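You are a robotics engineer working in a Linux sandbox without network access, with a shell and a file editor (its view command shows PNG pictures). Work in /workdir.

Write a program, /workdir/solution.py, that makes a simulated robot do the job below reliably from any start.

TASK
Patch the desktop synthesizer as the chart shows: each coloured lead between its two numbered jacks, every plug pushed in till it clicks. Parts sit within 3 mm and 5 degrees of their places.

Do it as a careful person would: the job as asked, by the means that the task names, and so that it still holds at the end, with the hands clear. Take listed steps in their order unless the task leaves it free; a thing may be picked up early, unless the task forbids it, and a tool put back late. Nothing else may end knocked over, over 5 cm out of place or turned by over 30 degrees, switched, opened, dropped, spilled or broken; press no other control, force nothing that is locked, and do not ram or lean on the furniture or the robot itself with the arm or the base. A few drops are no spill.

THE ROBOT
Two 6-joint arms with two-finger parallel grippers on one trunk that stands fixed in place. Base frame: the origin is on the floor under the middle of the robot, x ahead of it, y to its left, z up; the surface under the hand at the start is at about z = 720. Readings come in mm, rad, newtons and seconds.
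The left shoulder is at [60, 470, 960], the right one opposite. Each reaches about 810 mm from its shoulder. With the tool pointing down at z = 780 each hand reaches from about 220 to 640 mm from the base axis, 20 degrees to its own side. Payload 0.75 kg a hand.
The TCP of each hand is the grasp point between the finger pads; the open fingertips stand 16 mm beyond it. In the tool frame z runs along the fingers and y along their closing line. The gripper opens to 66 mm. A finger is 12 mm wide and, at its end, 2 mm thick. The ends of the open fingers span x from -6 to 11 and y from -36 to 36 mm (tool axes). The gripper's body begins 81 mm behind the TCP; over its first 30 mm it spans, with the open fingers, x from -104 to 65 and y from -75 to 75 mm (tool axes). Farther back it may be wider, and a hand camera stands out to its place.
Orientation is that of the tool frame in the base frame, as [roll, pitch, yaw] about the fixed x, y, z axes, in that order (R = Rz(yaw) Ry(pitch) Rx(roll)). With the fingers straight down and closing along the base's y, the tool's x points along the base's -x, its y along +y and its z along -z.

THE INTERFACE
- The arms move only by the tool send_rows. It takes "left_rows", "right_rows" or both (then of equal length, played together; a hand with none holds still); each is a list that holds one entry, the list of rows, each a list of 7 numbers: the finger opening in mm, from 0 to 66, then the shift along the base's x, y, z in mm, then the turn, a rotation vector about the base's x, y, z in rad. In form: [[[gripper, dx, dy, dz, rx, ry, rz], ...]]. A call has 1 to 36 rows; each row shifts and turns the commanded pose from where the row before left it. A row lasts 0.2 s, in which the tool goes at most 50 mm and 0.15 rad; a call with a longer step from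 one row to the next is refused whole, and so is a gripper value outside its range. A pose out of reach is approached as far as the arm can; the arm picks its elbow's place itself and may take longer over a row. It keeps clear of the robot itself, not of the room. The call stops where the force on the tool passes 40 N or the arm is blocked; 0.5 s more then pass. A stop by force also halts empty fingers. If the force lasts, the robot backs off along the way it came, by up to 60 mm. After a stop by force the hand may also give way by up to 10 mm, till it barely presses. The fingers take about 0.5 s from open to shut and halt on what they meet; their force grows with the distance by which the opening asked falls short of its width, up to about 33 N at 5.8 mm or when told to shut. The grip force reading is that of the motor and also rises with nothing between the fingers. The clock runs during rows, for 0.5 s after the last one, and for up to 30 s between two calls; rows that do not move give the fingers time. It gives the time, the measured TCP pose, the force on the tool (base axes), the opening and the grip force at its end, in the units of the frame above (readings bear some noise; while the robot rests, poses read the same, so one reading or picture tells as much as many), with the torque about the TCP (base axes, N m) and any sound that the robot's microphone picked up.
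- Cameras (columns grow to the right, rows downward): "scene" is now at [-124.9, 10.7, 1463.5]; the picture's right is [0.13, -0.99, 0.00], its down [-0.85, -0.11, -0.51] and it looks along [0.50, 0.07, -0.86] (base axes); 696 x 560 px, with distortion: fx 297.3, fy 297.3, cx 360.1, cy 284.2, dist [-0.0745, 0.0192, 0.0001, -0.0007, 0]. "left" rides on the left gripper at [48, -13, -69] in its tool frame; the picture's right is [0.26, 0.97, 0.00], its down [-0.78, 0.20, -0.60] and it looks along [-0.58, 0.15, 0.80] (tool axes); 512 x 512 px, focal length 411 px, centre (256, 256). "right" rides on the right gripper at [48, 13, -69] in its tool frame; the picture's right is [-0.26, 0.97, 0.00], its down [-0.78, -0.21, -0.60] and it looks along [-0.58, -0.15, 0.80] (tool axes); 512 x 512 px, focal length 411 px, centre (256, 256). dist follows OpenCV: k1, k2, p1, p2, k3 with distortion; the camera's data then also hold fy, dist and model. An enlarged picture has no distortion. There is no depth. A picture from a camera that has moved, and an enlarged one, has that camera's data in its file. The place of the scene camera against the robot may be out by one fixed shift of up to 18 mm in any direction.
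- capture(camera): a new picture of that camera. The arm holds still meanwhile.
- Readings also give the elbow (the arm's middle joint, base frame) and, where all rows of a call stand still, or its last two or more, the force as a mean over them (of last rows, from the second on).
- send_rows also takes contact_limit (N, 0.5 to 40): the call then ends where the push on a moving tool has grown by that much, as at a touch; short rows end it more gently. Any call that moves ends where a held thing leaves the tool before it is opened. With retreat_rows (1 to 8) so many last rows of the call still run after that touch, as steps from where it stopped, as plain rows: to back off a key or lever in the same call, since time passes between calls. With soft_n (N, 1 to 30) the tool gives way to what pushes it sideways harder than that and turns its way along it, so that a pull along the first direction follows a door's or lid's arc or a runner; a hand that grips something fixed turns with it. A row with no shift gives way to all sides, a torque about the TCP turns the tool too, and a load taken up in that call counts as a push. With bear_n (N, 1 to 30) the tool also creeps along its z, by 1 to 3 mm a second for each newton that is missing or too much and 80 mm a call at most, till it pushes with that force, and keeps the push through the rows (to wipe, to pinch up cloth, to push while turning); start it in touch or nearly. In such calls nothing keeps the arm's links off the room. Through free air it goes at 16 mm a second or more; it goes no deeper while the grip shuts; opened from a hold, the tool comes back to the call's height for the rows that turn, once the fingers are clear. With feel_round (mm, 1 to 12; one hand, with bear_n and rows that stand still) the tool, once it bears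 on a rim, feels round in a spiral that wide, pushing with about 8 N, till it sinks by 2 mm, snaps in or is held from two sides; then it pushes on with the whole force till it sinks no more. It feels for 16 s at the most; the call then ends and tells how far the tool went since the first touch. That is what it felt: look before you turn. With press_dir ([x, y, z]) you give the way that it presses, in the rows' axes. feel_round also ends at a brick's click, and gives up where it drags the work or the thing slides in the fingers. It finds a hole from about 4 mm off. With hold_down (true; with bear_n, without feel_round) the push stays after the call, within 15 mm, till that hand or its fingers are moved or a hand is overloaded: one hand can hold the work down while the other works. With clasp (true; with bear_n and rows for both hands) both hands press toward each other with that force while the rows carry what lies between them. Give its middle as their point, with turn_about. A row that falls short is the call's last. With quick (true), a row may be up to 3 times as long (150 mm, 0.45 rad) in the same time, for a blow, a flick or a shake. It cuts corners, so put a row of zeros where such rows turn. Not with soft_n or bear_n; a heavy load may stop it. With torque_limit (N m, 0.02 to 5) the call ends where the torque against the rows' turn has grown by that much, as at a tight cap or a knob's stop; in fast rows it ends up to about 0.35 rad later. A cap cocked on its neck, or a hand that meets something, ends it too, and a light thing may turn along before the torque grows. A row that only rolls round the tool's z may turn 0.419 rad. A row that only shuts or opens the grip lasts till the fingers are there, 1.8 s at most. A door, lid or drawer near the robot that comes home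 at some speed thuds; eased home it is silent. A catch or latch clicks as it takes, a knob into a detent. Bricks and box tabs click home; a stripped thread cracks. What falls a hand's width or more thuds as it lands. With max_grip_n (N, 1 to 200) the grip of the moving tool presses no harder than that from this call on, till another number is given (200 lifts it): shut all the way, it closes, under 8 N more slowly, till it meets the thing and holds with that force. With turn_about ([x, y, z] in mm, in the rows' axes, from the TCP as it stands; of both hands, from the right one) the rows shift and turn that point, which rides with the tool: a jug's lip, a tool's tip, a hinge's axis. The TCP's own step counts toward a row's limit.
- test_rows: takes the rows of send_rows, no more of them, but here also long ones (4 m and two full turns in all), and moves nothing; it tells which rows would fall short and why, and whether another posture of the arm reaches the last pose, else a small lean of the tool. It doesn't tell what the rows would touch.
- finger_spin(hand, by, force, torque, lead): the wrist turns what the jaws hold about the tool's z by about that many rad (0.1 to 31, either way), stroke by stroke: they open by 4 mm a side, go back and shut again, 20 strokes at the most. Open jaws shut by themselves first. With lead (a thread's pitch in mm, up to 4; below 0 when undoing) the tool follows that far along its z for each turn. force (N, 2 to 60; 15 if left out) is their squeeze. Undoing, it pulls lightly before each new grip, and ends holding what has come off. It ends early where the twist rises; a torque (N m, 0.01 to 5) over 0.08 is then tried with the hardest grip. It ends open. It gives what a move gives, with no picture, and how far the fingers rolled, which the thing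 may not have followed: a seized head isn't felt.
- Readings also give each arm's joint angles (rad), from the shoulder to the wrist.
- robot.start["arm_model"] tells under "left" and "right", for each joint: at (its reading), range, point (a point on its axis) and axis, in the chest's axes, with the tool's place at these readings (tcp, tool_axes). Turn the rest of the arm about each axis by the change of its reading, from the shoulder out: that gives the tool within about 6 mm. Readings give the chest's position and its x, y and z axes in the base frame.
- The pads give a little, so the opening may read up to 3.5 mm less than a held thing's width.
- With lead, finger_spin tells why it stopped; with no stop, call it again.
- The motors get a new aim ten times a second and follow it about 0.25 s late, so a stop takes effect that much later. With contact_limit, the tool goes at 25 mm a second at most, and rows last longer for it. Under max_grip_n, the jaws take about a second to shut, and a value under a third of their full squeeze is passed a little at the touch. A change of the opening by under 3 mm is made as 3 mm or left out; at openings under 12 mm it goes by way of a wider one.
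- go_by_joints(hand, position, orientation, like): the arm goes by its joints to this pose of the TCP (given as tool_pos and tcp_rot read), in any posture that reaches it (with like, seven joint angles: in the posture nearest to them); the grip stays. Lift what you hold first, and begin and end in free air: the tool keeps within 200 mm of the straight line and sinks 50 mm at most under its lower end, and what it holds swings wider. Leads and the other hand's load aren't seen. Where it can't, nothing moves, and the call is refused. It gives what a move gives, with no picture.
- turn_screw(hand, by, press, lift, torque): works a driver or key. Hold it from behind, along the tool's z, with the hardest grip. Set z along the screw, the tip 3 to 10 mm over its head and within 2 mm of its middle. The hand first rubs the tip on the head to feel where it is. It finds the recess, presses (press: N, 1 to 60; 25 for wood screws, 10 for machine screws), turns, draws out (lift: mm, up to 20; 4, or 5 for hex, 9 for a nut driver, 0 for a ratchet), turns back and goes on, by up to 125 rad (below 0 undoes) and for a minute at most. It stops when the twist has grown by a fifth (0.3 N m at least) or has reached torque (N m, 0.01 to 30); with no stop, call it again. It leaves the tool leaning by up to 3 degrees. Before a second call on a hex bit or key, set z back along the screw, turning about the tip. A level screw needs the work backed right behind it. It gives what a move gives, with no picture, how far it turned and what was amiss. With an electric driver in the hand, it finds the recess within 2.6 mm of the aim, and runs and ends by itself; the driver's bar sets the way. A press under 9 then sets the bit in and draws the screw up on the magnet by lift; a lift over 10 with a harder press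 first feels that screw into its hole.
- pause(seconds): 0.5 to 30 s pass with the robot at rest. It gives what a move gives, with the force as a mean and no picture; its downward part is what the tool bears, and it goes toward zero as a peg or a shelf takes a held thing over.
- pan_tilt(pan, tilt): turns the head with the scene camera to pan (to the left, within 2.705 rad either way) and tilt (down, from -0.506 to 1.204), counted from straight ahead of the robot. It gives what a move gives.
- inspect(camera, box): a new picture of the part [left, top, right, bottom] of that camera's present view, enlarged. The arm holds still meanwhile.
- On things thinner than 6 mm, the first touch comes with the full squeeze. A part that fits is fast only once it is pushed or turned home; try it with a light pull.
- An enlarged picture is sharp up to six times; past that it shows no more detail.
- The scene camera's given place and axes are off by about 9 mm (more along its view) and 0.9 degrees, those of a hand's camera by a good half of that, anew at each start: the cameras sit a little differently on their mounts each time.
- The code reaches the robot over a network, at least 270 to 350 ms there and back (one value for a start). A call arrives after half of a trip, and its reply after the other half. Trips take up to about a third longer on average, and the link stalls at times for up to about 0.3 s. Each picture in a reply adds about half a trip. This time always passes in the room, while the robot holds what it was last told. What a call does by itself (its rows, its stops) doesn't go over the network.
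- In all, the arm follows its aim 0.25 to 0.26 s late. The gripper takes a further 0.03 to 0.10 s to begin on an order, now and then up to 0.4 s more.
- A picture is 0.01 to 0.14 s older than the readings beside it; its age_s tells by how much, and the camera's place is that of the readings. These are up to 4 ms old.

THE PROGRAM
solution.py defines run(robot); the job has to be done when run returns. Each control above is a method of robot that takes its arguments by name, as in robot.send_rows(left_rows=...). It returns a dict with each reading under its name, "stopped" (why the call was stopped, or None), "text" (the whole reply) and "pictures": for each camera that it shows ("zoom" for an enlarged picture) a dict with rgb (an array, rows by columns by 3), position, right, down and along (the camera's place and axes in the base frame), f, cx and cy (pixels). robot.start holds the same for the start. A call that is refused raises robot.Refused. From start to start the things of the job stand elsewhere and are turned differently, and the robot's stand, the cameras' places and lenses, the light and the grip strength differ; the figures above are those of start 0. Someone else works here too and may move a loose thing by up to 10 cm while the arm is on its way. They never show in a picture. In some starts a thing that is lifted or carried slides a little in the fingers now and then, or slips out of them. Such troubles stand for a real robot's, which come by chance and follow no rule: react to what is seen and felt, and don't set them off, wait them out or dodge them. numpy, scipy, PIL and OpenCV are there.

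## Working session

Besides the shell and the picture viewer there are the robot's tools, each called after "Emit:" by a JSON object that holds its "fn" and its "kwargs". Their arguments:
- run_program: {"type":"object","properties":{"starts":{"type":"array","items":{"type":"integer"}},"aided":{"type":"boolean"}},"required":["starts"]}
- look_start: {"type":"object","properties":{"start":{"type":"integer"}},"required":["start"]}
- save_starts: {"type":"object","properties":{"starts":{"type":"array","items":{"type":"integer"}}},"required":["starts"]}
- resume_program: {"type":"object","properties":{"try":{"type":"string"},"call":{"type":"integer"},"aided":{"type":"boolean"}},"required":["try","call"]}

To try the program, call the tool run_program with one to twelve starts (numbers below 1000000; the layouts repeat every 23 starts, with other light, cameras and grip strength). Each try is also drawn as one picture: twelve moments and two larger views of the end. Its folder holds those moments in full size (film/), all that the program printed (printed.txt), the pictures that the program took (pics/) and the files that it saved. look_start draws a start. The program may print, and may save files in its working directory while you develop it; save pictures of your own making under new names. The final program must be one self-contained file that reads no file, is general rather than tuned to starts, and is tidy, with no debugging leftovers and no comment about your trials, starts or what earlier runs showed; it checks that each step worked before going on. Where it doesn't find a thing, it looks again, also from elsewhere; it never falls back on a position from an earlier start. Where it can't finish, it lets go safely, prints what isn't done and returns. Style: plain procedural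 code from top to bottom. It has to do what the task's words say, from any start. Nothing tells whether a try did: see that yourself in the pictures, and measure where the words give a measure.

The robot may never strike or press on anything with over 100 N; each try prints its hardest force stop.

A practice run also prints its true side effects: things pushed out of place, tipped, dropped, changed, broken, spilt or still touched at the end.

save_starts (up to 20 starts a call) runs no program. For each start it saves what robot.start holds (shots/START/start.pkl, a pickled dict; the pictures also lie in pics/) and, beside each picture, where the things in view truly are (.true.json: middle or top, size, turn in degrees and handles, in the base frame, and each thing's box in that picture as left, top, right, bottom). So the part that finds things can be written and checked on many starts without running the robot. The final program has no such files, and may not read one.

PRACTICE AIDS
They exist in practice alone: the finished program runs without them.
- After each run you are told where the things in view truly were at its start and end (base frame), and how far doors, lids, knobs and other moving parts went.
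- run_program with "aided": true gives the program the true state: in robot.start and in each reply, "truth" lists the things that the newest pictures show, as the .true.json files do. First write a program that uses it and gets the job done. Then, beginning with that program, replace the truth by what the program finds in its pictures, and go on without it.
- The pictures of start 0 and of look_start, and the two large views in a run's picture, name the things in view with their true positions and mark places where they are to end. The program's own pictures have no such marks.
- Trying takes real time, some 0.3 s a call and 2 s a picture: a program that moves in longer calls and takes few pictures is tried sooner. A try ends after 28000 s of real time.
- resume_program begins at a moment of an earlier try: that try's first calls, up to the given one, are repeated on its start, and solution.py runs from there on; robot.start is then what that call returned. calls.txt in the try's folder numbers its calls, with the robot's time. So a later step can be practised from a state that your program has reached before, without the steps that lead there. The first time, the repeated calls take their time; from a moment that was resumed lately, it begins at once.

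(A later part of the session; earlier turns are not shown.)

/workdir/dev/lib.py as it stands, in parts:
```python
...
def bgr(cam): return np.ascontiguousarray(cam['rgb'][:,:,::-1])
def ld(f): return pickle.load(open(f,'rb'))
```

```bash
cd /workdir && cat src/e_scene.py src/f_hands.py; cat dev/mk.sh dev/dbg.py dev/lib.py dev/s1.py dev/t7.py
```

```text
# ---------------------------------------------------------------- the scene camera

def scene_camera(robot, box):
    """One sharp picture of a box of the head's view, joined from enlarged tiles."""
    left, top, right, bottom = np.clip(box, 0, [695, 559, 696, 560])
    columns = np.linspace(left, right, int((right - left) // 205) + 2)
    rows = np.linspace(top, bottom, int((bottom - top) // 165) + 2)
    tiles = [camera_of(robot.inspect(camera="scene", box=[max(int(a) - 4, 0), max(int(c) - 4, 0), min(int(b) + 4, 696),
                                                          min(int(d) + 4, 560)])["pictures"]["zoom"])
             for a, b in zip(columns, columns[1:]) for c, d in zip(rows, rows[1:])]
    f = tiles[0]["f"]
    low = np.min([-tile["c"] * f / tile["f"] for tile in tiles], 0)
    high = np.max([(tile["rgb"].shape[1::-1] - tile["c"]) * f / tile["f"] for tile in tiles], 0)
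    rgb = np.zeros((*(high - low).astype(int)[::-1], 3), np.uint8)
    for tile in tiles:
        zoom = f / tile["f"]
        warp = np.c_[np.eye(2) * zoom, -low - zoom * tile["c"]]
        cv2.warpAffine(tile["rgb"], warp, rgb.shape[1::-1], rgb, cv2.INTER_LINEAR, cv2.BORDER_TRANSPARENT)
    return dict(tiles[0], c=-low, rgb=rgb)


def box_around(head, synth, low, high):
    """The box of the head's view that shows a block given by two corners in the synthesizer's frame."""
    corners = [[x, y, z] for x in (low[0], high[0]) for y in (low[1], high[1]) for z in (low[2], high[2])]
    pixels = project(head, synth_point(synth, corners))
    return np.r_[pixels.min(0), pixels.max(0)]


def place_row(cam, first, second, index, count):
    """The synthesizer's pose if two pixels show the discs at this index and count jacks further right."""
    ends = on_level(cam, np.array([first, second]), cam["t"][2] - 1) - cam["t"]
    ends = cam["t"] + ends * 28.0 * count / np.linalg.norm(ends[0] - ends[1])
    yaw = np.arctan2(ends[1, 0] - ends[0, 0], ends[0, 1] - ends[1, 1])
    return {"place": ends[0] - turn([0, 0, yaw]) @ MARKS[16 + index], "yaw": yaw}


def find_synth(cam, known=None):
    """Find the row of discs and rings. The first time, this also gives the turn that levels the head's camera."""
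    ovals, light, best = find_ovals(cam["rgb"]), smooth(cam).min(2), (0, None, None, None)
    spots = on_level(cam, ovals[:, :2], TABLE_LEVEL + 80)
    discs = np.abs(ovals[:, 2] * depth_of(cam, spots) / cam["f"] / MARK_SIZES[-1] - 1) < 0.2
    counts = np.linalg.norm(spots[:, None] - spots, axis=2) / 28.0
    pairs = discs[:, None] & discs & (spots[:, None, 1] > spots[:, 1]) & (np.abs(counts - 5) < 0.4)
    for i, j in zip(*np.nonzero(pairs)):
        for index in range(11):
            synth = place_row(cam, ovals[i, :2], ovals[j, :2], index, 5)
            marks = synth_point(synth, MARKS)
            scale = cam["f"] / depth_of(cam, marks)
            apart = np.linalg.norm(ovals[:, None, :2] - project(cam, marks), axis=2) / scale
            apart[np.abs(ovals[:, 2, None] / (MARK_SIZES * scale) - 1) > 0.3] = np.inf
            seen = apart.min(0) < 3.5
            rims = sample(light, project(cam, synth_point(synth, MARKS[16:] + [[[0, 8, 0]], [[0, -8, 0]]]))).min(0)
            score = seen.sum() + np.sum(rims > 0.6 * np.median(rims))
            if known is not None:
                score -= 1.5 * (np.linalg.norm(synth["place"] - known["place"]) > 12)
            if score > best[0] and seen.sum() >= 9:
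                best = (score, synth, seen, ovals[apart.argmin(0)[seen], :2])
    score, synth, seen, pixels = best
    if score < (36 if known is None else 22):
        return None
    start = known or dict(synth, levelling=np.zeros(6))
    sizes = np.array([300, 300, 300, 1, 0.02, 0.003] if known is None else [300, 300, 1e-6, 1, 1e-9, 1e-9])

    def guess(scaled):
        change = scaled * sizes
        return {"place": start["place"] + change[:3], "yaw": start["yaw"] + change[3]}, np.r_[0, 0, 0, change[4:], 0]

    def misses(scaled):
        synth, levelling = guess(scaled)
        return np.r_[(project(nudged(cam, levelling), synth_point(synth, MARKS[seen])) - pixels).ravel() / 0.4, scaled]

    first = np.r_[(synth["place"] - start["place"]) * [1, 1, 0], synth["yaw"] - start["yaw"], 0, 0] / sizes
    synth, levelling = guess(least_squares(misses, least_squares(misses, first).x, loss="soft_l1").x)
    return dict(synth, levelling=start["levelling"] + levelling)


def read_chart(cam, synth):
    """The colour that the chart wants in each jack, from the arcs that leave the dots of its dark bar; or None."""
    grid = np.mgrid[150:151, 280:-280:-0.5, 300:60:-0.5][:, 0].T
    flat = sample(cam["rgb"], project(cam, synth_point(synth, grid)))
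    grey = cv2.GaussianBlur(flat.max(2), (0, 0), 1)
    paper = np.percentile(flat.min(2), 90)
    dark = cv2.morphologyEx((grey < 0.6 * paper).astype(np.uint8), cv2.MORPH_OPEN, np.ones((3, 3), np.uint8))
    for contour in cv2.findContours(dark, cv2.RETR_LIST, cv2.CHAIN_APPROX_NONE)[0]:
        if not 400 < cv2.boundingRect(contour)[2] < 900:
            continue
        bar = cv2.drawContours(np.zeros_like(dark), [contour], 0, 1, -1)
        bar = cv2.morphologyEx(bar, cv2.MORPH_OPEN, np.ones((15, 15), np.uint8))
        rows, columns = np.nonzero(bar)
        if len(rows) < 10000:
            continue
        (x, y), size, angle = cv2.minAreaRect(np.c_[columns, rows].astype(np.float32))
        length, height, angle = max(size), min(size), np.radians((angle + 45) % 90 - 45)
        if not 7 < length / height < 16:
            continue
        axes = turn([0, 0, angle])[:2, :2]
        dots = np.c_[(np.arange(16) - 7.5) * length / 16.35, np.full(16, 0.43 * height)]
        near = np.mgrid[-0.12:0.121:0.02, -0.04:0.041:0.04].reshape(2, -1).T * length / 16.35
        below = {"rgb": sample(flat, (dots[:, None] + near) @ axes.T + (x, y))}
        chart = colours_of_dots(below["rgb"], paper)
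        if len(chart) >= 2 and all(list(chart.values()).count(colour) == 2 for colour in chart.values()):
            return chart
    return None


def colours_of_dots(samples, paper):
    """Name the colour in each row of samples; a row that is dark all along has no lead."""
    chart = {}
    for jack, row in enumerate(samples):
        bright = np.median(row[np.argsort(row.max(1))[-8:]], 0).astype(np.float32)
        hue, saturation, value = cv2.cvtColor(bright[None, None], cv2.COLOR_RGB2HSV)[0, 0]
        if saturation > 0.3 and value > 0.4 * paper:
            chart.update({jack: name for name, span in HUES.items() if span and (hue - span[0]) % 360 < span[1] - span[0]})
        elif value > 0.75 * paper:
            chart[jack] = "white"
    return chart


def plugs_on_board(cam, image, synth, board):
    """The plugs of one colour that lie on the board in front of the synthesizer, the clearest first."""
    grid = synth_point(board, np.mgrid[-230:110:2, -450:450:2, LYING:LYING + 1].reshape(3, 340 // 2, -1).transpose(1, 2, 0))
    thick = cv2.blur(sample(image, project(cam, grid))[..., 0], (5, 5))
    local = in_synth(synth, grid)
    thick[(local[..., 0] > -6) & (np.abs(local[..., 1]) < CASE[1, 1] + 6)] = 0
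    found = []
    for _ in range(8):
        spot = grid[np.unravel_index(thick.argmax(), thick.shape)]
        if thick.max() < 0.6:
            break
        plug, score = search_plug(cam, image, plug_at(spot, 0), grid_of([1, 0, 0], [0, 1, 0], 13.5, 1.5),
                                  turns_about([0, 0, 1], -180, 175, 5))
        for centre in (spot, plug["t"]):
            thick[np.linalg.norm(grid - centre, axis=2) < 11] = 0
        if score > 0.55 and in_synth(synth, plug["t"])[0] < -5 or abs(in_synth(synth, plug["t"])[1]) > CASE[1, 1] and score > 0.55:
            found.append((score, plug))
    found = [plug for _, plug in sorted(found, key=lambda entry: -entry[0])]
    return [plug for k, plug in enumerate(found) if all(np.linalg.norm(plug["t"] - p["t"]) > 11 for p in found[:k])]


def plug_in_jack(cam, image, synth, jack):
    """The plug that sticks in a jack, home or not, or None."""
    ahead = heading(synth["yaw"])
    plug, score = search_plug(cam, image, jack_plug(synth, jack), np.outer(np.arange(-3, 14, 0.5), -ahead), np.zeros((1, 3)))
    return fit_plug([cam], plug, np.array([2, 0.5, 0.01, 0.01, 0.01, 0.03]))[0] if score > 0.5 else None
# ---------------------------------------------------------------- handling a plug

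def in_synth(synth, points):
    return (points - synth["place"]) @ turn([0, 0, synth["yaw"]])


def jack_plug(synth, jack, gap=0.0):
    """The pose of a plug in front of a jack, gap mm short of home."""
    return plug_at(synth_point(synth, JACKS[jack] - [PLUG_SHOULDER + gap, 0, 0]), synth["yaw"])


def can_take(arm, synth, place, axes):
    """Whether the arm can hold this pose with room to spare in elbow and wrist, and clear of the synthesizer."""
    corners = in_synth(synth, place + HAND_CORNERS @ axes.T)
    if ((corners > CASE[0] - 1) & (corners < CASE[1] + 1)).all(1).any():
        return False
    q = joints_for(arm, place, axes)
    return q is not None and q[2] > 0.62 and abs(q[4]) > 0.2 and (np.abs(q[[3, 5]]) < 2.9).all()


def grips_for(arm, synth, plug):
    """The tool poses in which the arm can take a plug by its body, with the fingertips just over the board."""
    side = arm["side"]
    for pitch, roll in np.radians([(20, 0), (12, 0), (20, -10 * side), (28, -10 * side), (20, 10 * side), (3, 0)]):
        axes = tool_axes(yaw_of(plug), pitch, roll)
        drop = max(-(axes @ corner)[2] for corner in [(6.35, 7, 16), (6.35, -7, 16)]) - (PLUG_RADIUS - 0.8)
        point = np.array([2.0, 0, (drop + 2 * axes[2, 0]) / -axes[2, 2]])
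        place = plug["t"] - (1 + 12 * max(PITCH - pitch, 0)) * plug["R"][:, 0] - axes @ point
        if can_take(arm, synth, place, axes):
            yield place, axes


def in_hand(plug, place, axes):
    return {"t": axes.T @ (plug["t"] - place), "R": axes.T @ plug["R"]}


def tool_for(held, goal, roll=0.0):
    """The tool pose that brings a held plug to a level pose, rolled about the plug's axis."""
    along = held["R"][:, 0]
    up = unit(np.cross(along, [0, 1, 0]))
    axes = goal["R"] @ turn([roll, 0, 0]) @ np.array([along, np.cross(up, along), up])
    return goal["t"] - axes @ held["t"], axes


def plugging_pose(arm, synth, held, jack, filled):
    """A tool pose in which the arm can push the held plug home, or None; it leans further where there is room."""
    side = arm["side"]
    for roll in [0, -9, 9, -17] + ([] if jack - side in filled else [-27]):
        place, axes = tool_for(held, jack_plug(synth, jack), np.radians(roll * side))
        if can_take(arm, synth, place, axes) and joints_for(arm, place + 22 * heading(synth["yaw"]), axes) is not None:
            return place, axes
    return None


def glide(arm, pose, offsets, opening=None):
    """Approach a pose through offsets in short steps, making up for the arm's lag; returns the last miss."""
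    for k, offset in enumerate(offsets[1:]):
        place, axes = tool_pose(arm)
        lag = np.r_[pose[0] + offsets[k] - place, turn_to(pose[1], axes) * (k == 0)] * (0.9 if k < 2 else 0.55)
        send(arm, [(np.r_[offset - offsets[k], 0, 0, 0] + np.clip(lag, -12, 12)) / 2] * 2, opening)
    return pose[0] + offsets[-1] - tool_pose(arm)[0]


def raised(pose, by):
    return pose[0] + [0, 0, by], pose[1]


def press(arm, direction, force, rows=6, **options):
    """Push along a direction with a steady force; returns whether a click was heard."""
    reply = send(arm, [np.zeros(6)] * rows, bear_n=force, press_dir=[float(v) for v in direction], **options)
    return any(word in str(reply.get("heard", "")) for word in ("snap", "click"))


def park(arm):
    place, axes = tool_pose(arm)
    rest = np.array([300.0, 430 * arm["side"], 1030]), tool_axes(0, 0)
    move(arm, [(place + [-10, 0, 60], axes), rest] if place[2] < 900 else [rest], speed=40)
#!/bin/bash
cd /workdir; (cat src/_head.py; for f in src/[a-z]_*.py; do cat $f; echo; echo; done; for f in "$@"; do cat dev/$f.py; done) > solution.py; python3 -m py_compile solution.py; rm -rf __pycache__
import pickle
np.set_printoptions(precision=2,suppress=True,linewidth=200)
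CNT=[0]
def dump(tag,**kw):
    CNT[0]+=1; pickle.dump(kw,open('%03d_%s.pkl'%(CNT[0],tag),'wb'))
def bare(arm): return {k:v for k,v in arm.items() if k!='robot'}
def truth(robot,h='scene'):
    return [(t['name'].split()[0],t['centre'],t['yaw'],t.get('tilt')) for t in robot.capture(camera=h)['truth'] if 'plug' in t['name']]
def extra(o): return {k:v for k,v in o.items() if k not in ('text','truth','pictures','time_s') and not k.startswith(('left','right','chest','head')) and v}
import glob,pickle,os,sys
os.environ['OMP_NUM_THREADS']='1'
_src=open('/workdir/src/_head.py').read()+''.join(open(f).read()+'\n\n' for f in sorted(glob.glob('/workdir/src/[a-y]_*.py')))
open('/tmp/all_src.py','w').write(_src)
exec(compile(_src,'/tmp/all_src.py','exec'))
np.set_printoptions(precision=2,suppress=True,linewidth=200)
sys.path.insert(0,'/workdir/dev')
from mont import mont
def draw(im,p,col=(0,255,0),r=10):
    for q in np.asarray(p).reshape(-1,2):
        if np.all(np.abs(q)<5000): cv2.circle(im,(int(round(q[0]*16)),int(round(q[1]*16))),r,col,-1,cv2.LINE_AA,4)
def bgr(cam): return np.ascontiguousarray(cam['rgb'][:,:,::-1])
def ld(f): return pickle.load(open(f,'rb'))
exec(open('/workdir/dev/lib.py').read())
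import time
d=ld('runs/024_start101/001_scene.pkl'); t=time.time()
s=find_synth(d['over']); print(s,d['synth'],time.time()-t)
cam=nudged(d['mat'],s['levelling']); print(find_synth(cam,s))
print(read_chart(nudged(d['chart'],s['levelling']),s))
for c in HUES:
    t=time.time(); im=likeness(cam,c,900); print(c,[(in_synth(s,p['t']),round(np.degrees(yaw_of(p)-s['yaw']))) for p in plugs_on_board(cam,im,s,s)],time.time()-t)
def run(robot):
    arms=[make_arm(robot,h) for h in ('left','right')]
    pl=[t['centre'] for t in robot.start['truth'] if 'synth plug' in t['name']]
    x0=pl[0][0]; y0=max(p[1] for p in pl)-392
    synth=dict(place=np.array([x0+71,y0,778.]),yaw=0.)
    for a in arms: park(a)
    robot.pan_tilt(pan=0.0,tilt=0.9); r=robot.capture(camera='scene')
    head=camera_of(r['pictures']['scene'])
    over=scene_camera(robot,[150,200,550,360])
    chart=scene_camera(robot,box_around(head,synth,(150,-260,110),(190,260,300)))
    mat=scene_camera(robot,box_around(head,synth,(-230,-450,-30),(30,450,30)))
    dump('scene',head=head,over=over,chart=chart,mat=mat,synth=synth,truth=robot.start['truth'])
```

```bash
cd /workdir && cat dev/t6.py
```

```text
import time
T0=time.time()
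CH=dict(orange=(10,13),red=(3,6))
def calibrate(arm,synth):
    sg=arm['side']; at=lambda *l: synth_point(synth,l)
    move(arm,[(at(-110,sg*200,130),tool_axes(0))],66)
    cam=hand_camera(arm); print('first',sight_synth(arm,synth,cam,80))
    move(arm,[(at(-110,sg*200,40),tool_axes(0,0))],66)
    shots=[(hand_camera(arm),arm['width'])]; set_opening(arm,44); shots.append((hand_camera(arm),arm['width']))
    old=arm['mount']; arm['mount'],ok=fit_mount(shots); print('mount',arm['mount']['t']-old['t'],ok)
    arm['views']=[(q,dict(c,**arm['mount']),m,p) for q,c,m,p in arm['views']]; refit_arm(arm)
    for l,R in [((-110,sg*180,100),tool_axes(0)),((-20,sg*170,90),tool_axes(0,0)),((-60,sg*150,25),tool_axes(0,0.5)),((-40,sg*90,50),tool_axes(0,PITCH,-sg*0.2))]:
        if not move(arm,[(at(*l),R)],66): print('skip'); continue
        cam=hand_camera(arm); e=arm['errors']; n=sight_synth(arm,synth,cam,40)
        print('view',n,'before %.2f'%np.abs(view_misses(arm,arm['views'][-1],e)).mean(),'after',[round(float(np.abs(view_misses(arm,v,arm['errors'])).mean()),2) for v in arm['views']])
    park(arm)
def tr(robot,box):
    r=robot.inspect(camera='scene',box=box); return camera_of(r['pictures']['zoom']),r['truth']
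def survey(robot):
    a,ta=tr(robot,[165,200,365,361]); b,tb=tr(robot,[355,200,555,361])
    T={(t['name'],tuple(t['centre'])):t for t in ta+tb}; T=list(T.values())
    dump('scene',cams=[a,b],truth=T); return T
def tplug(t): return plug_at(t['centre'],np.radians(t['yaw']+90))
def near(T,colour,p):
    c=[t for t in T if t['name'].startswith(colour+' synth plug')]
    return min(c,key=lambda t:np.linalg.norm(np.array(t['centre'])-p)) if c else None
def shot(arm,tag,colour,p,**kw):
    cam=hand_camera(arm); T=LAST['truth']; t=near(T,colour,p)
    dump(tag,cam=cam,arm=bare(arm),colour=colour,truth=t,**kw); return cam,t
LAST={}
def do(arm,synth,colour,plug,jack,filled):
    grip=next(grips_for(arm,synth,plug))
    def viewing(dist,row):
        pt=arm['mount']['t']+dist*unit(arm['mount']['R']@[0,row,1]); pt[1]=0
        return plug['t']-grip[1]@pt,grip[1]
    v=viewing(150,-0.33)
    move(arm,[raised(v,70),v],44,speed=35); r0=arm['read'][0]
    cam,t=shot(arm,'hover',colour,plug['t'],plug=plug); n=sight_synth(arm,synth,cam); c1=in_room(cam,*tool_pose(arm))
    if t is None or np.linalg.norm(t['centre']-plug['t'])>4: print('MOVED',t); return False
    back=-heading(yaw_of(plug)); up=np.array([0,0,1.])
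    move(arm,[(grip[0]+18*up+9*back,grip[1])],24)
    cam,t=shot(arm,'low',colour,plug['t'],plug=plug); n2=sight_synth(arm,synth,cam); c2=in_room(cam,*tool_pose(arm))
    plug,ok=fit_plug([c2],plug,np.array([3,3,0.1,0.02,0.02,0.1]))
    print(' lying',n,n2,plug['t'],plug['R'][:,0],'ok %.2f'%ok,t and (t['centre'],t['yaw'],t['tilt']))
    grip=next(grips_for(arm,synth,plug),grip)
    miss=glide(arm,grip,np.outer([18,12,7,3.5,1.5,0],up+0.5*back))
    held=in_hand(plug,*tool_pose(arm)); set_opening(arm,0)
    held['t'][1]=0; a=held['R'][:,0]; held['R']=turn(np.cross(a,unit(a*[1,0,1])))@held['R']
    def zoom(tag):
        c=project(cam0,held['t']-3*held['R'][:,0]); z=hand_camera(arm,np.r_[c-100,c+100].clip(0,511)); dump(tag,cam=z,held=held,colour=colour,arm=bare(arm),truth=near(LAST['truth'],colour,tool_pose(arm)[0])); return z
    cam0=dict(cam); 
    h1,ok=fit_plug([zoom('grasped')],held,np.array([1,0.5,1,0.01,0.04,0.01]),(1.5,0.8,0.4,0.25))
    print(' grasp miss',miss,'w',arm['width'],'held',held['t'],held['R'][:,0],'fit',h1['t'],h1['R'][:,0],'ok %.2f'%ok)
    pose=plugging_pose(arm,synth,held,jack,filled); fw=heading(synth['yaw'])
    look=(pose[0]-35*fw+55*up,pose[1])
    move(arm,[raised(tool_pose(arm),50),look],speed=15)
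    h2,ok=fit_plug([zoom('carried')],held,np.array([1,0.5,1,0.01,0.04,0.01]),(1.5,0.8,0.4,0.25))
    cam,t=shot(arm,'look',colour,look[0],held=held,h1=h1); n=sight_synth(arm,synth,cam)
    p,R=tool_pose(arm); print(' look',n,'w',arm['width'],'fit',h2['t'],h2['R'][:,0],'ok %.2f'%ok,'room',p+R@h2['t'],t and (t['centre'],t['yaw'],t['tilt']))
    if arm['width']<8: print('LOST'); return False
    held=h2; pose=plugging_pose(arm,synth,held,jack,filled) or pose
    offs=[-(13.7+d)*fw+z*up for d,z in [(24,12),(18,8),(13,4.5),(9,2.2),(6,0.8),(3.5,0.2),(1,0)]]
    move(arm,[(pose[0]+offs[0],pose[1])],speed=15); miss=glide(arm,pose,offs)
    tip=held['t']+PLUG_TIP*held['R'][:,0]
    def st():
        p,R=tool_pose(arm); return in_synth(synth,p+R@tip)-JACKS[jack]
    def rot(): return np.degrees(turn_to(tool_pose(arm)[1],pose[1]))
    free=arm['slack'].copy(); hole=np.zeros(3); locked=False; felt=False; snap=False; force=0.; last=None; log=[]
    for k in range(20):
        s=st(); ex=arm['slack']-free
        print('  %2d'%k,s,'rot',rot(),'f %.1f'%force,'F',arm['force'],'t %.0f'%(time.time()-T0))
        log.append(dict(s=s,rot=rot(),q=arm['q'].copy(),slack=arm['slack'].copy(),F=arm['force'],T=LAST.get(arm['hand']+'_ft_torque'),force=force))
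        if snap or force>22 or s[0]>19: break
        J=chain(arm,arm['q'])[2]; give=J@(J[:3].T@fw/1000/np.array([70,260,320,45,100,30]))
        short=0 if last is None else 2.5-(s[0]-last); last=s[0]
        more=max(1.2*short,-force); force+=more
        if s[0]<1.5 and force>6 and not felt:
            send(arm,[free-arm['slack']]); snap=press(arm,fw,4,feel_round=3); felt=True; free=np.zeros(6); hole=st()*[0,1,1]; locked=True; force=0; last=None; print('  FEEL'); continue
        if s[0]>3 and not locked: hole=s*[0,1,0.7]; locked=True
        step=np.r_[(2.5-more/1.2)*fw+0.5*(hole-s)*[0,not locked,1],-0.6*np.radians(rot())]+give*more
        r=send(arm,[step/2]*2); snap='snap' in str(r.get('heard'))
        if r['stopped']: break
    dump('log',log=log)
    if not LAST['stopped']: send(arm,[(free*0.5-arm['slack'])/2]*2)
    print(' rest',st(),arm['force'])
    set_opening(arm,20); print(' open',st(),arm['force'])
    p,R=tool_pose(arm); move(arm,[(p-R[:,2]*35,R)],speed=12)
    cam,t=shot(arm,'out',colour,pose[0],jack=jack); print(' RESULT',colour,jack+1,snap,t and (t['centre'],t['yaw'],t['tilt']))
    return True
DBG=[1]
def run(robot):
    for name in ('send_rows','capture','inspect'):
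        def wrap(f):
            def g(**k):
                r=f(**k); LAST.clear(); LAST.update(r)
                if r.get('heard'): print('   heard',r['heard'])
                if r.get('stopped'): print('   stopped',r['stopped'][:110])
                return r
            return g
        setattr(robot,name,wrap(getattr(robot,name)))
    arms=[make_arm(robot,h) for h in ('left','right')]
    pl=[t['centre'] for t in robot.start['truth'] if 'synth plug' in t['name']]
    x0=pl[0][0]; y0=max(p[1] for p in pl)-392
    synth=dict(place=np.array([x0+71,y0,778.]),yaw=0.)
    for a in arms: park(a)
    r=robot.pan_tilt(pan=0.0,tilt=0.9); dump('wide',cams=[tr(robot,[160,120,560,442])[0]],synth=synth)
    robot.pan_tilt(pan=float(np.arctan2(y0,x0+150)),tilt=float(np.arctan2(690,x0+125)))
    dump('chart',cams=[tr(robot,[270,130,450,275])[0]],synth=synth)
    for a in arms: calibrate(a,synth)
    filled={}
    for colour,js in CH.items():
        js=[j-1 for j in js]
        for attempt in range(4):
            todo=[j for j in js if j not in filled]
            if not todo: break
            T=survey(robot)
            loose=[tplug(t) for t in T if t['name'].startswith(colour+' synth plug') and t['centre'][2]<768]
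            print(colour,[(p['t'],round(np.degrees(yaw_of(p)))) for p in loose])
            if not loose: break
            opts=[]
            for j in todo:
                J=jack_plug(synth,j)['t']; loose.sort(key=lambda p:np.linalg.norm(p['t']-J))
                cross=len(loose)>1 and (loose[0]['t'][1]>loose[1]['t'][1])!=(j==js[0]); opts.append((np.linalg.norm(loose[-1]['t']-J)+100*cross,j,loose[0]))
            _,jack,plug=min(opts,key=lambda o:o[0])
            able=[a for a in sorted(arms,key=lambda a:-a['side']*(plug['t'][1]+jack_plug(synth,jack)['t'][1])) for g in list(grips_for(a,synth,plug))[:1] if plugging_pose(a,synth,in_hand(plug,*g),jack,filled)]
            if not able: print('NO ARM',colour,jack+1); break
            print('==',colour,jack+1,able[0]['hand'])
            if do(able[0],synth,colour,plug,jack,filled): filled[jack]=colour
            park(able[0])
    survey(robot); print('filled',len(filled))
```

```bash
cd /workdir && cat dev/mont.py; ls runs | tail -8; ls runs/024_start101 | head; python3 - <<'E'
exec(open('/workdir/dev/lib.py').read())
d=ld('runs/024_start101/001_scene.pkl')
print(d['mat']['rgb'].shape,d['chart']['rgb'].shape,d['over']['rgb'].shape,d['mat']['f'])
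cv2.imwrite('pics/v.png',bgr(d['mat']))
E
```

```text
import sys,cv2,numpy as np,pickle,os
def load(f):
    if f.endswith('.pkl'):
        d=pickle.load(open(f,'rb')); return np.ascontiguousarray((d['pic'] if 'pic' in d else d['cam'])['rgb'][:,:,::-1])
    return cv2.imread(f)
def mont(files,out='/workdir/pics/v.png',cols=3,size=512,label=True):
    ims=[]
    for f in files:
        im=load(f) if isinstance(f,str) else f
        s=size/max(im.shape[:2]); im=cv2.resize(im,None,fx=s,fy=s,interpolation=cv2.INTER_AREA)
        c=np.zeros((size,size,3),np.uint8); c[:im.shape[0],:im.shape[1]]=im[:size,:size]
        if label and isinstance(f,str): cv2.putText(c,os.path.basename(f)[:-4],(4,size-6),0,0.5,(0,255,255),1)
        ims.append(c)
    while len(ims)%cols: ims.append(np.zeros_like(ims[0]))
    cv2.imwrite(out,np.vstack([np.hstack(ims[i:i+cols]) for i in range(0,len(ims),cols)]))
if __name__=='__main__':
    mont(sys.argv[3:],'/workdir/pics/v.png',int(sys.argv[1]),int(sys.argv[2]))
023_start106
023_start107
023_start108
023_start109
023_start110
023_start111
023_start112
024_start101
001_scene.pkl
calls.txt
film
film.png
pics
printed.txt
solution.py
(575, 1378, 3) (562, 696, 3) (562, 1363, 3) 1129.4
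```

View /workdir/pics/v.png

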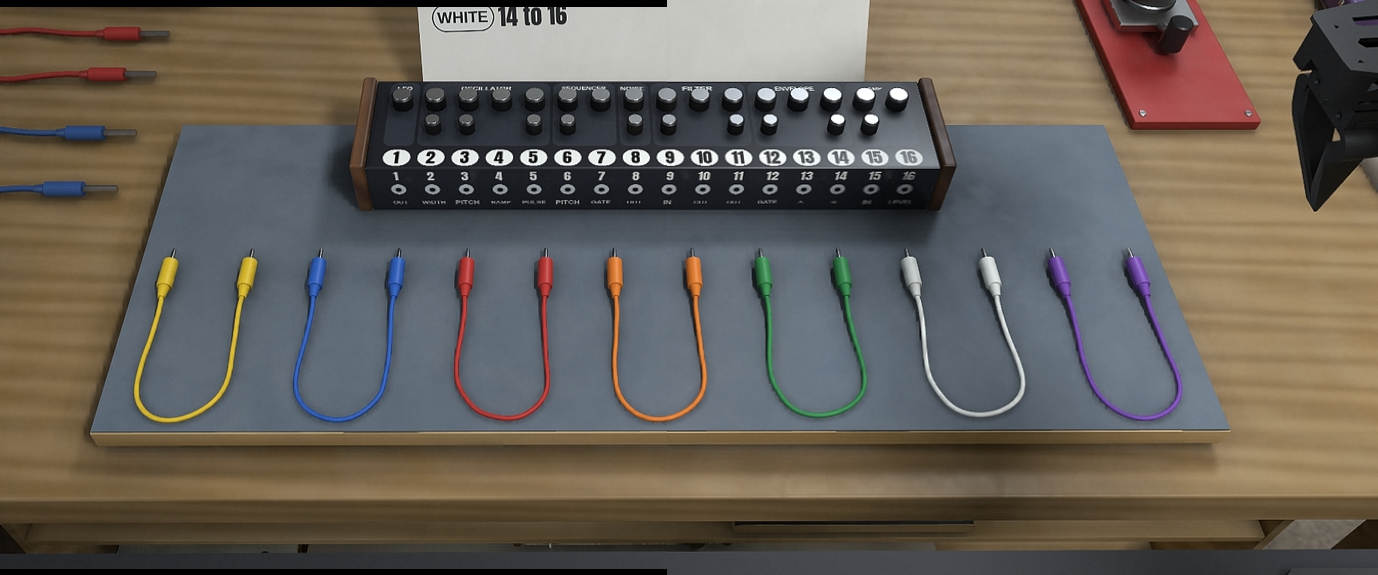

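```bash
cd /workdir && df -h . | tail -1; du -sh runs; ls runs/024_start101/pics; cat runs/024_start101/calls.txt | cut -c1-200; cat runs/024_start101/pics/*zoom.json | head -c 700; echo; tail -30 runs/022_start0/calls.txt | cut -c1-160; free -g
```

```text
/dev/vda        252G  2.4G   79G   3% /
845M	runs
000_left.json
000_left.png
000_right.json
000_right.png
000_scene.json
000_scene.png
005_scene.json
005_scene.png
006_zoom.json
006_zoom.png
007_zoom.json
007_zoom.png
008_zoom.json
008_zoom.png
009_zoom.json
009_zoom.png
010_zoom.json
010_zoom.png
1 2.8 s send_rows
2 5.2 s send_rows
3 6.7 s pan_tilt
4 7.1 s capture
5 7.6 s inspect
6 8.2 s inspect
7 8.7 s inspect
8 9.3 s inspect
9 9.8 s inspect
{"position": [-112.6, 0.0, 1475.7], "right": [-0.0003, -1.0, 0.0], "down": [-0.7847, 0.0002, -0.6199], "along": [0.6199, -0.0002, -0.7847], "f": 988.2, "cx": 715.5, "cy": 295.1, "age_s": 0.036}{"position": [-112.6, 0.0, 1475.7], "right": [-0.0003, -1.0, 0.0], "down": [-0.7847, 0.0002, -0.6199], "along": [0.6199, -0.0002, -0.7847], "f": 991.2, "cx": 46.4, "cy": 295.1, "age_s": 0.021}{"position": [-112.6, 0.0, 1475.7], "right": [-0.0003, -1.0, 0.0], "down": [-0.7847, 0.0002, -0.6199], "along": [0.6199, -0.0002, -0.7847], "f": 998.5, "cx": 259.5, "cy": 671.1, "age_s": 0.041}{"position": [-112.6, 0.0, 1475.7], "right": [-0.0003, -1.0, 0.0], "down": [-0.7847, 0.0002, -0.6199], "along": [0.6199, -
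159 246.3 s send_rows
160 247.6 s send_rows
161 249.3 s send_rows
162 249.6 s inspect
163 252.5 s send_rows
164 252.8 s inspect
165 253.4 s capture
166 255.8 s send_rows
167 257.1 s send_rows
168 258.4 s send_rows
169 259.8 s send_rows
170 261.1 s send_rows
171 262.4 s send_rows
172 263.8 s send_rows
173 265.1 s send_rows
174 266.5 s send_rows
175 267.8 s send_rows
176 269.1 s send_rows
177 270.3 s send_rows
178 271.7 s send_rows
179 273.0 s send_rows
180 274.3 s send_rows
181 275.6 s send_rows
182 276.9 s send_rows
183 278.6 s send_rows
184 280.5 s send_rows
185 280.9 s capture
186 284.9 s send_rows
187 285.2 s inspect
188 285.8 s inspect
               total        used        free      shared  buff/cache   available
Mem:               3           0           3           0           0           3
Swap:              0           0           0
```

```bash
cd /workdir && sed -n 1,75p runs/022_start0/printed.txt | cut -c1-200
```

```text
first 7
mount [-3.89 -2.37  3.25] 0.875
view 6 before 0.78 after [0.11, 0.16]
view 8 before 1.16 after [0.18, 0.14, 0.13]
view 7 before 2.90 after [0.29, 0.38, 0.18, 0.32]
view 7 before 2.83 after [0.26, 0.55, 0.25, 0.35, 0.24]
first 7
mount [-8.03  2.84  4.03] 0.8958333333333334
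view 6 before 2.31 after [0.1, 0.16]
view 5 before 6.63 after [0.3, 0.21, 0.19]
view 7 before 2.59 after [0.42, 0.47, 0.16, 0.17]
view 7 before 3.81 after [0.58, 0.63, 0.33, 0.18, 0.12]
orange [(array([354.,  62., 754.]), 0), (array([354.,  -2., 754.]), 0)]
== orange 13 right
 lying 7 2 [354.11  -2.06 753.97] [ 1.   -0.   -0.01] ok 0.82 ([354.0, -2.0, 754.0], -90.0, 90)
 grasp miss [0.05 0.31 0.47] w 10.6 held [ 0.85  0.   11.97] [-0.94 -0.    0.35] fit [ 1.23 -0.03 12.59] [-0.94 -0.    0.35] ok 0.78
 look 1 w 10.6 fit [ 1.22 -0.08 12.63] [-0.94 -0.    0.34] ok 0.80 room [373.54 -97.75 823.97] ([373.0, -98.0, 824.0], -90.0, 90)
   0 [-1.4   1.01 -0.69] rot [-0.41  0.22  0.2 ] f 0.0 F [-7.5 -9.6  2.7] t 107
   1 [ 1.01 -0.1  -0.09] rot [-0.42  0.22  0.19] f 0.0 F [ -7.2 -10.3   2.6] t 111
   2 [ 1.79  0.21 -0.2 ] rot [-0.2   0.22 -0.07] f 0.1 F [-5.9 -6.9  3.4] t 114
   3 [ 3.77  0.07 -0.42] rot [-0.16  0.23  0.23] f 2.2 F [-10.3  -9.4   3.5] t 118
   4 [ 4.5   0.49 -0.35] rot [-0.05  0.12 -0.02] f 2.8 F [-9.1 -7.1  2.5] t 121
   5 [ 7.1   0.35 -0.4 ] rot [-0.06  0.01  0.27] f 4.9 F [-10.9  -8.2   1. ] t 125
   6 [ 8.4   0.34 -0.53] rot [-0.06  0.06  0.09] f 4.8 F [-13.1 -11.5   2.9] t 129
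   7 [ 9.53  0.26 -0.76] rot [ 0.05 -0.05 -0.16] f 6.2 F [-16.4 -11.6   4.8] t 132
   8 [11.24  0.06 -0.6 ] rot [ 0.04 -0.16  0.02] f 7.9 F [-17.6 -11.7   3.4] t 135
   heard snap
   9 [13.78  0.48 -0.54] rot [-0.07 -0.28  0.09] f 8.8 F [-17.6 -11.3   2.2] t 139
 rest [13.66  0.48 -0.55] [4.6 8.  3.2]
 open [13.56  0.48 -0.44] [ 0.9  1.6 -0.5]
 RESULT orange 13 True ([411.0, -96.0, 778.0], -90.0, 90)
orange [(array([357.,  58., 754.]), 46)]
== orange 10 left
 lying 11 6 [357.55  58.4  754.  ] [0.66 0.75 0.01] ok 0.22 ([357.0, 58.0, 754.0], -44.0, 90)
 grasp miss [-0.55  0.61 -0.07] w 10.6 held [ 1.06  0.   12.48] [-0.94  0.    0.34] fit [ 4.34  0.06 10.99] [-0.94 -0.    0.35] ok 0.79
 look 4 w 10.6 fit [ 4.39  0.09 10.96] [-0.94  0.    0.35] ok 0.87 room [370.98  -5.55 817.25] ([371.0, -7.0, 818.0], -90.0, 89)
   0 [-1.3   0.03 -0.64] rot [ 0.23  0.09 -0.03] f 0.0 F [-9.2 16.8  1.8] t 216
   1 [ 0.41 -0.17  0.18] rot [ 0.23  0.09 -0.03] f 0.0 F [-9.5 17.8  2.7] t 219
   2 [ 0.61 -2.23  0.25] rot [-0.04  0.18 -0.24] f 0.9 F [-4.4  3.   3.1] t 222
   3 [ 0.72 -2.24  0.15] rot [-0.04  0.18 -0.24] f 3.7 F [-1.2 -8.7  3.1] t 225
   stopped stopped in row 6 (left hand): the force on the tool passed its limit at 40 N (the readings are from after the 
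  FEEL
   4 [ 6.28 -2.59 -4.49] rot [ 2.89  2.59 -1.05] f 0.0 F [  7.9 -14.7   3.3] t 263
   5 [ 6.3  -2.74 -4.41] rot [ 1.4   1.41 -0.95] f 0.0 F [  6.  -14.    4.3] t 267
   6 [ 6.62 -2.56 -4.47] rot [ 0.93  0.62 -0.3 ] f 3.0 F [  3.1 -13.4   2.7] t 270
   7 [ 6.69 -2.63 -4.68] rot [ 0.03  0.12 -0.05] f 5.6 F [  0.4 -13.9   3.5] t 274
   8 [ 6.59 -2.52 -4.66] rot [0.13 0.08 0.16] f 8.5 F [-22.   19.3   2.8] t 276
   9 [ 6.8  -2.72 -4.73] rot [0.08 0.02 0.2 ] f 11.6 F [-13.9  -0.3   5.6] t 279
   stopped stopped in row 2 (left hand): the force on the tool passed its limit at 40 N (the readings are from after the 
 rest [ 6.59 -2.51 -4.42] [ 4.5 -8.7  3.7]
 open [ 5.99 -3.69 -4.66] [ 4.4 -8.7 -0.3]
 RESULT orange 10 False ([402.0, -13.0, 773.0], -92.0, 103)
red [(array([354., 182., 754.]), 0), (array([354., 118., 754.]), 0)]
== red 3 left
 lying 8 4 [352.64 182.46 753.88] [ 1.    0.01 -0.02] ok 0.80 ([354.0, 182.0, 754.0], -90.0, 90)
 grasp miss [-0.04 -0.22  0.53] w 10.6 held [ 0.88  0.   11.9 ] [-0.93  0.    0.36] fit [ 0.7   0.15 12.54] [-0.94  0.    0.33] ok 0.89
 look 5 w 10.6 fit [ 0.79  0.13 12.48] [-0.94  0.    0.33] ok 0.82 room [375.31 184.88 830.89] ([375.0, 184.0, 832.0], -90.0, 90)
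   0 [-1.16 -0.37 -0.36] rot [ 0.45  0.58 -0.09] f 0.0 F [-7.8  8.8  2.5] t 349
   1 [ 0.5  -0.37 -0.24] rot [ 0.46  0.36 -0.09] f 0.0 F [-6.2  6.   4.5] t 352
   2 [ 3.  -0.4 -0.1] rot [0.08 0.28 0.24] f 1.0 F [-5.9  2.5  4.7] t 356
   3 [ 3.23 -0.45 -0.14] rot [0.04 0.17 0.17] f 1.0 F [-13.1  10.6   5.8] t 358
   4 [ 4.28 -0.7  -0.04] rot [ 0.21  0.   -0.18] f 3.7 F [-10.8   5.3   2.9] t 361
   5 [ 6.83 -0.58  0.19] rot [-0.26 -0.25 -0.11] f 5.5 F [-10.3   5.2   3.2] t 364
   6 [ 7.85 -0.66 -0.09] rot [-0.15 -0.25 -0.3 ] f 5.4 F [-15.7   9.4   4.2] t 368
   7 [ 8.72 -0.6  -0.05] rot [-0.05 -0.13 -0.04] f 7.2 F [-18.1   8.4   3. ] t 371
   8 [ 9.31 -0.5  -0.03] rot [ 0.22  0.05 -0.17] f 9.1 F [-21.6  10.3   4.5] t 375
   9 [10.59 -0.53 -0.18] rot [0.11 0.15 0.02] f 11.4 F [-22.9  11.1   4.3] t 378
   heard snap
  10 [12.63 -0.62 -0.45] rot [ 0.06 -0.07  0.29] f 12.9 F [-23.1  10.3   5.2] t 382
 rest [12.71 -0.51 -0.26] [-2.   1.6  1.5]
 open [12.21 -1.11 -0.41] [-0.4  0.9  0.9]
 RESULT red 3 True ([411.0, 183.0, 778.0], -89.0, 90)
red [(array([355., 118., 754.]), -11)]
== red 6 left
 lying 8 3 [356.24 117.8  754.16] [ 0.98 -0.19  0.  ] ok 0.83 ([355.0, 118.0, 754.0], -101.0, 90)
```

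```bash
cd /workdir && python3 dev/mont.py 4 400 $(ls runs/022_start0/*_look.pkl | head -2) $(ls runs/022_start6/*_look.pkl | head -2) $(ls runs/022_start0/*_hover.pkl | head -2) $(ls runs/022_start0/*_low.pkl | head -2) $(ls runs/022_start0/*_carried.pkl | head -2) $(ls runs/022_start2/*_out.pkl | tail -2); grep -h " look" runs/022_*/printed.txt | cut -c1-9 | tr '\n' ' '
```

```text
 look 1 w  look 4 w  look 5 w  look 7 w  look 2 w  look 2 w  look 2 w  look 4 w  look 5 w  look 6 w  look 1 w  look 4 w  look 5 w  look 5 w  look 4 w  look 4 w  look 4 w  look 4 w 
```

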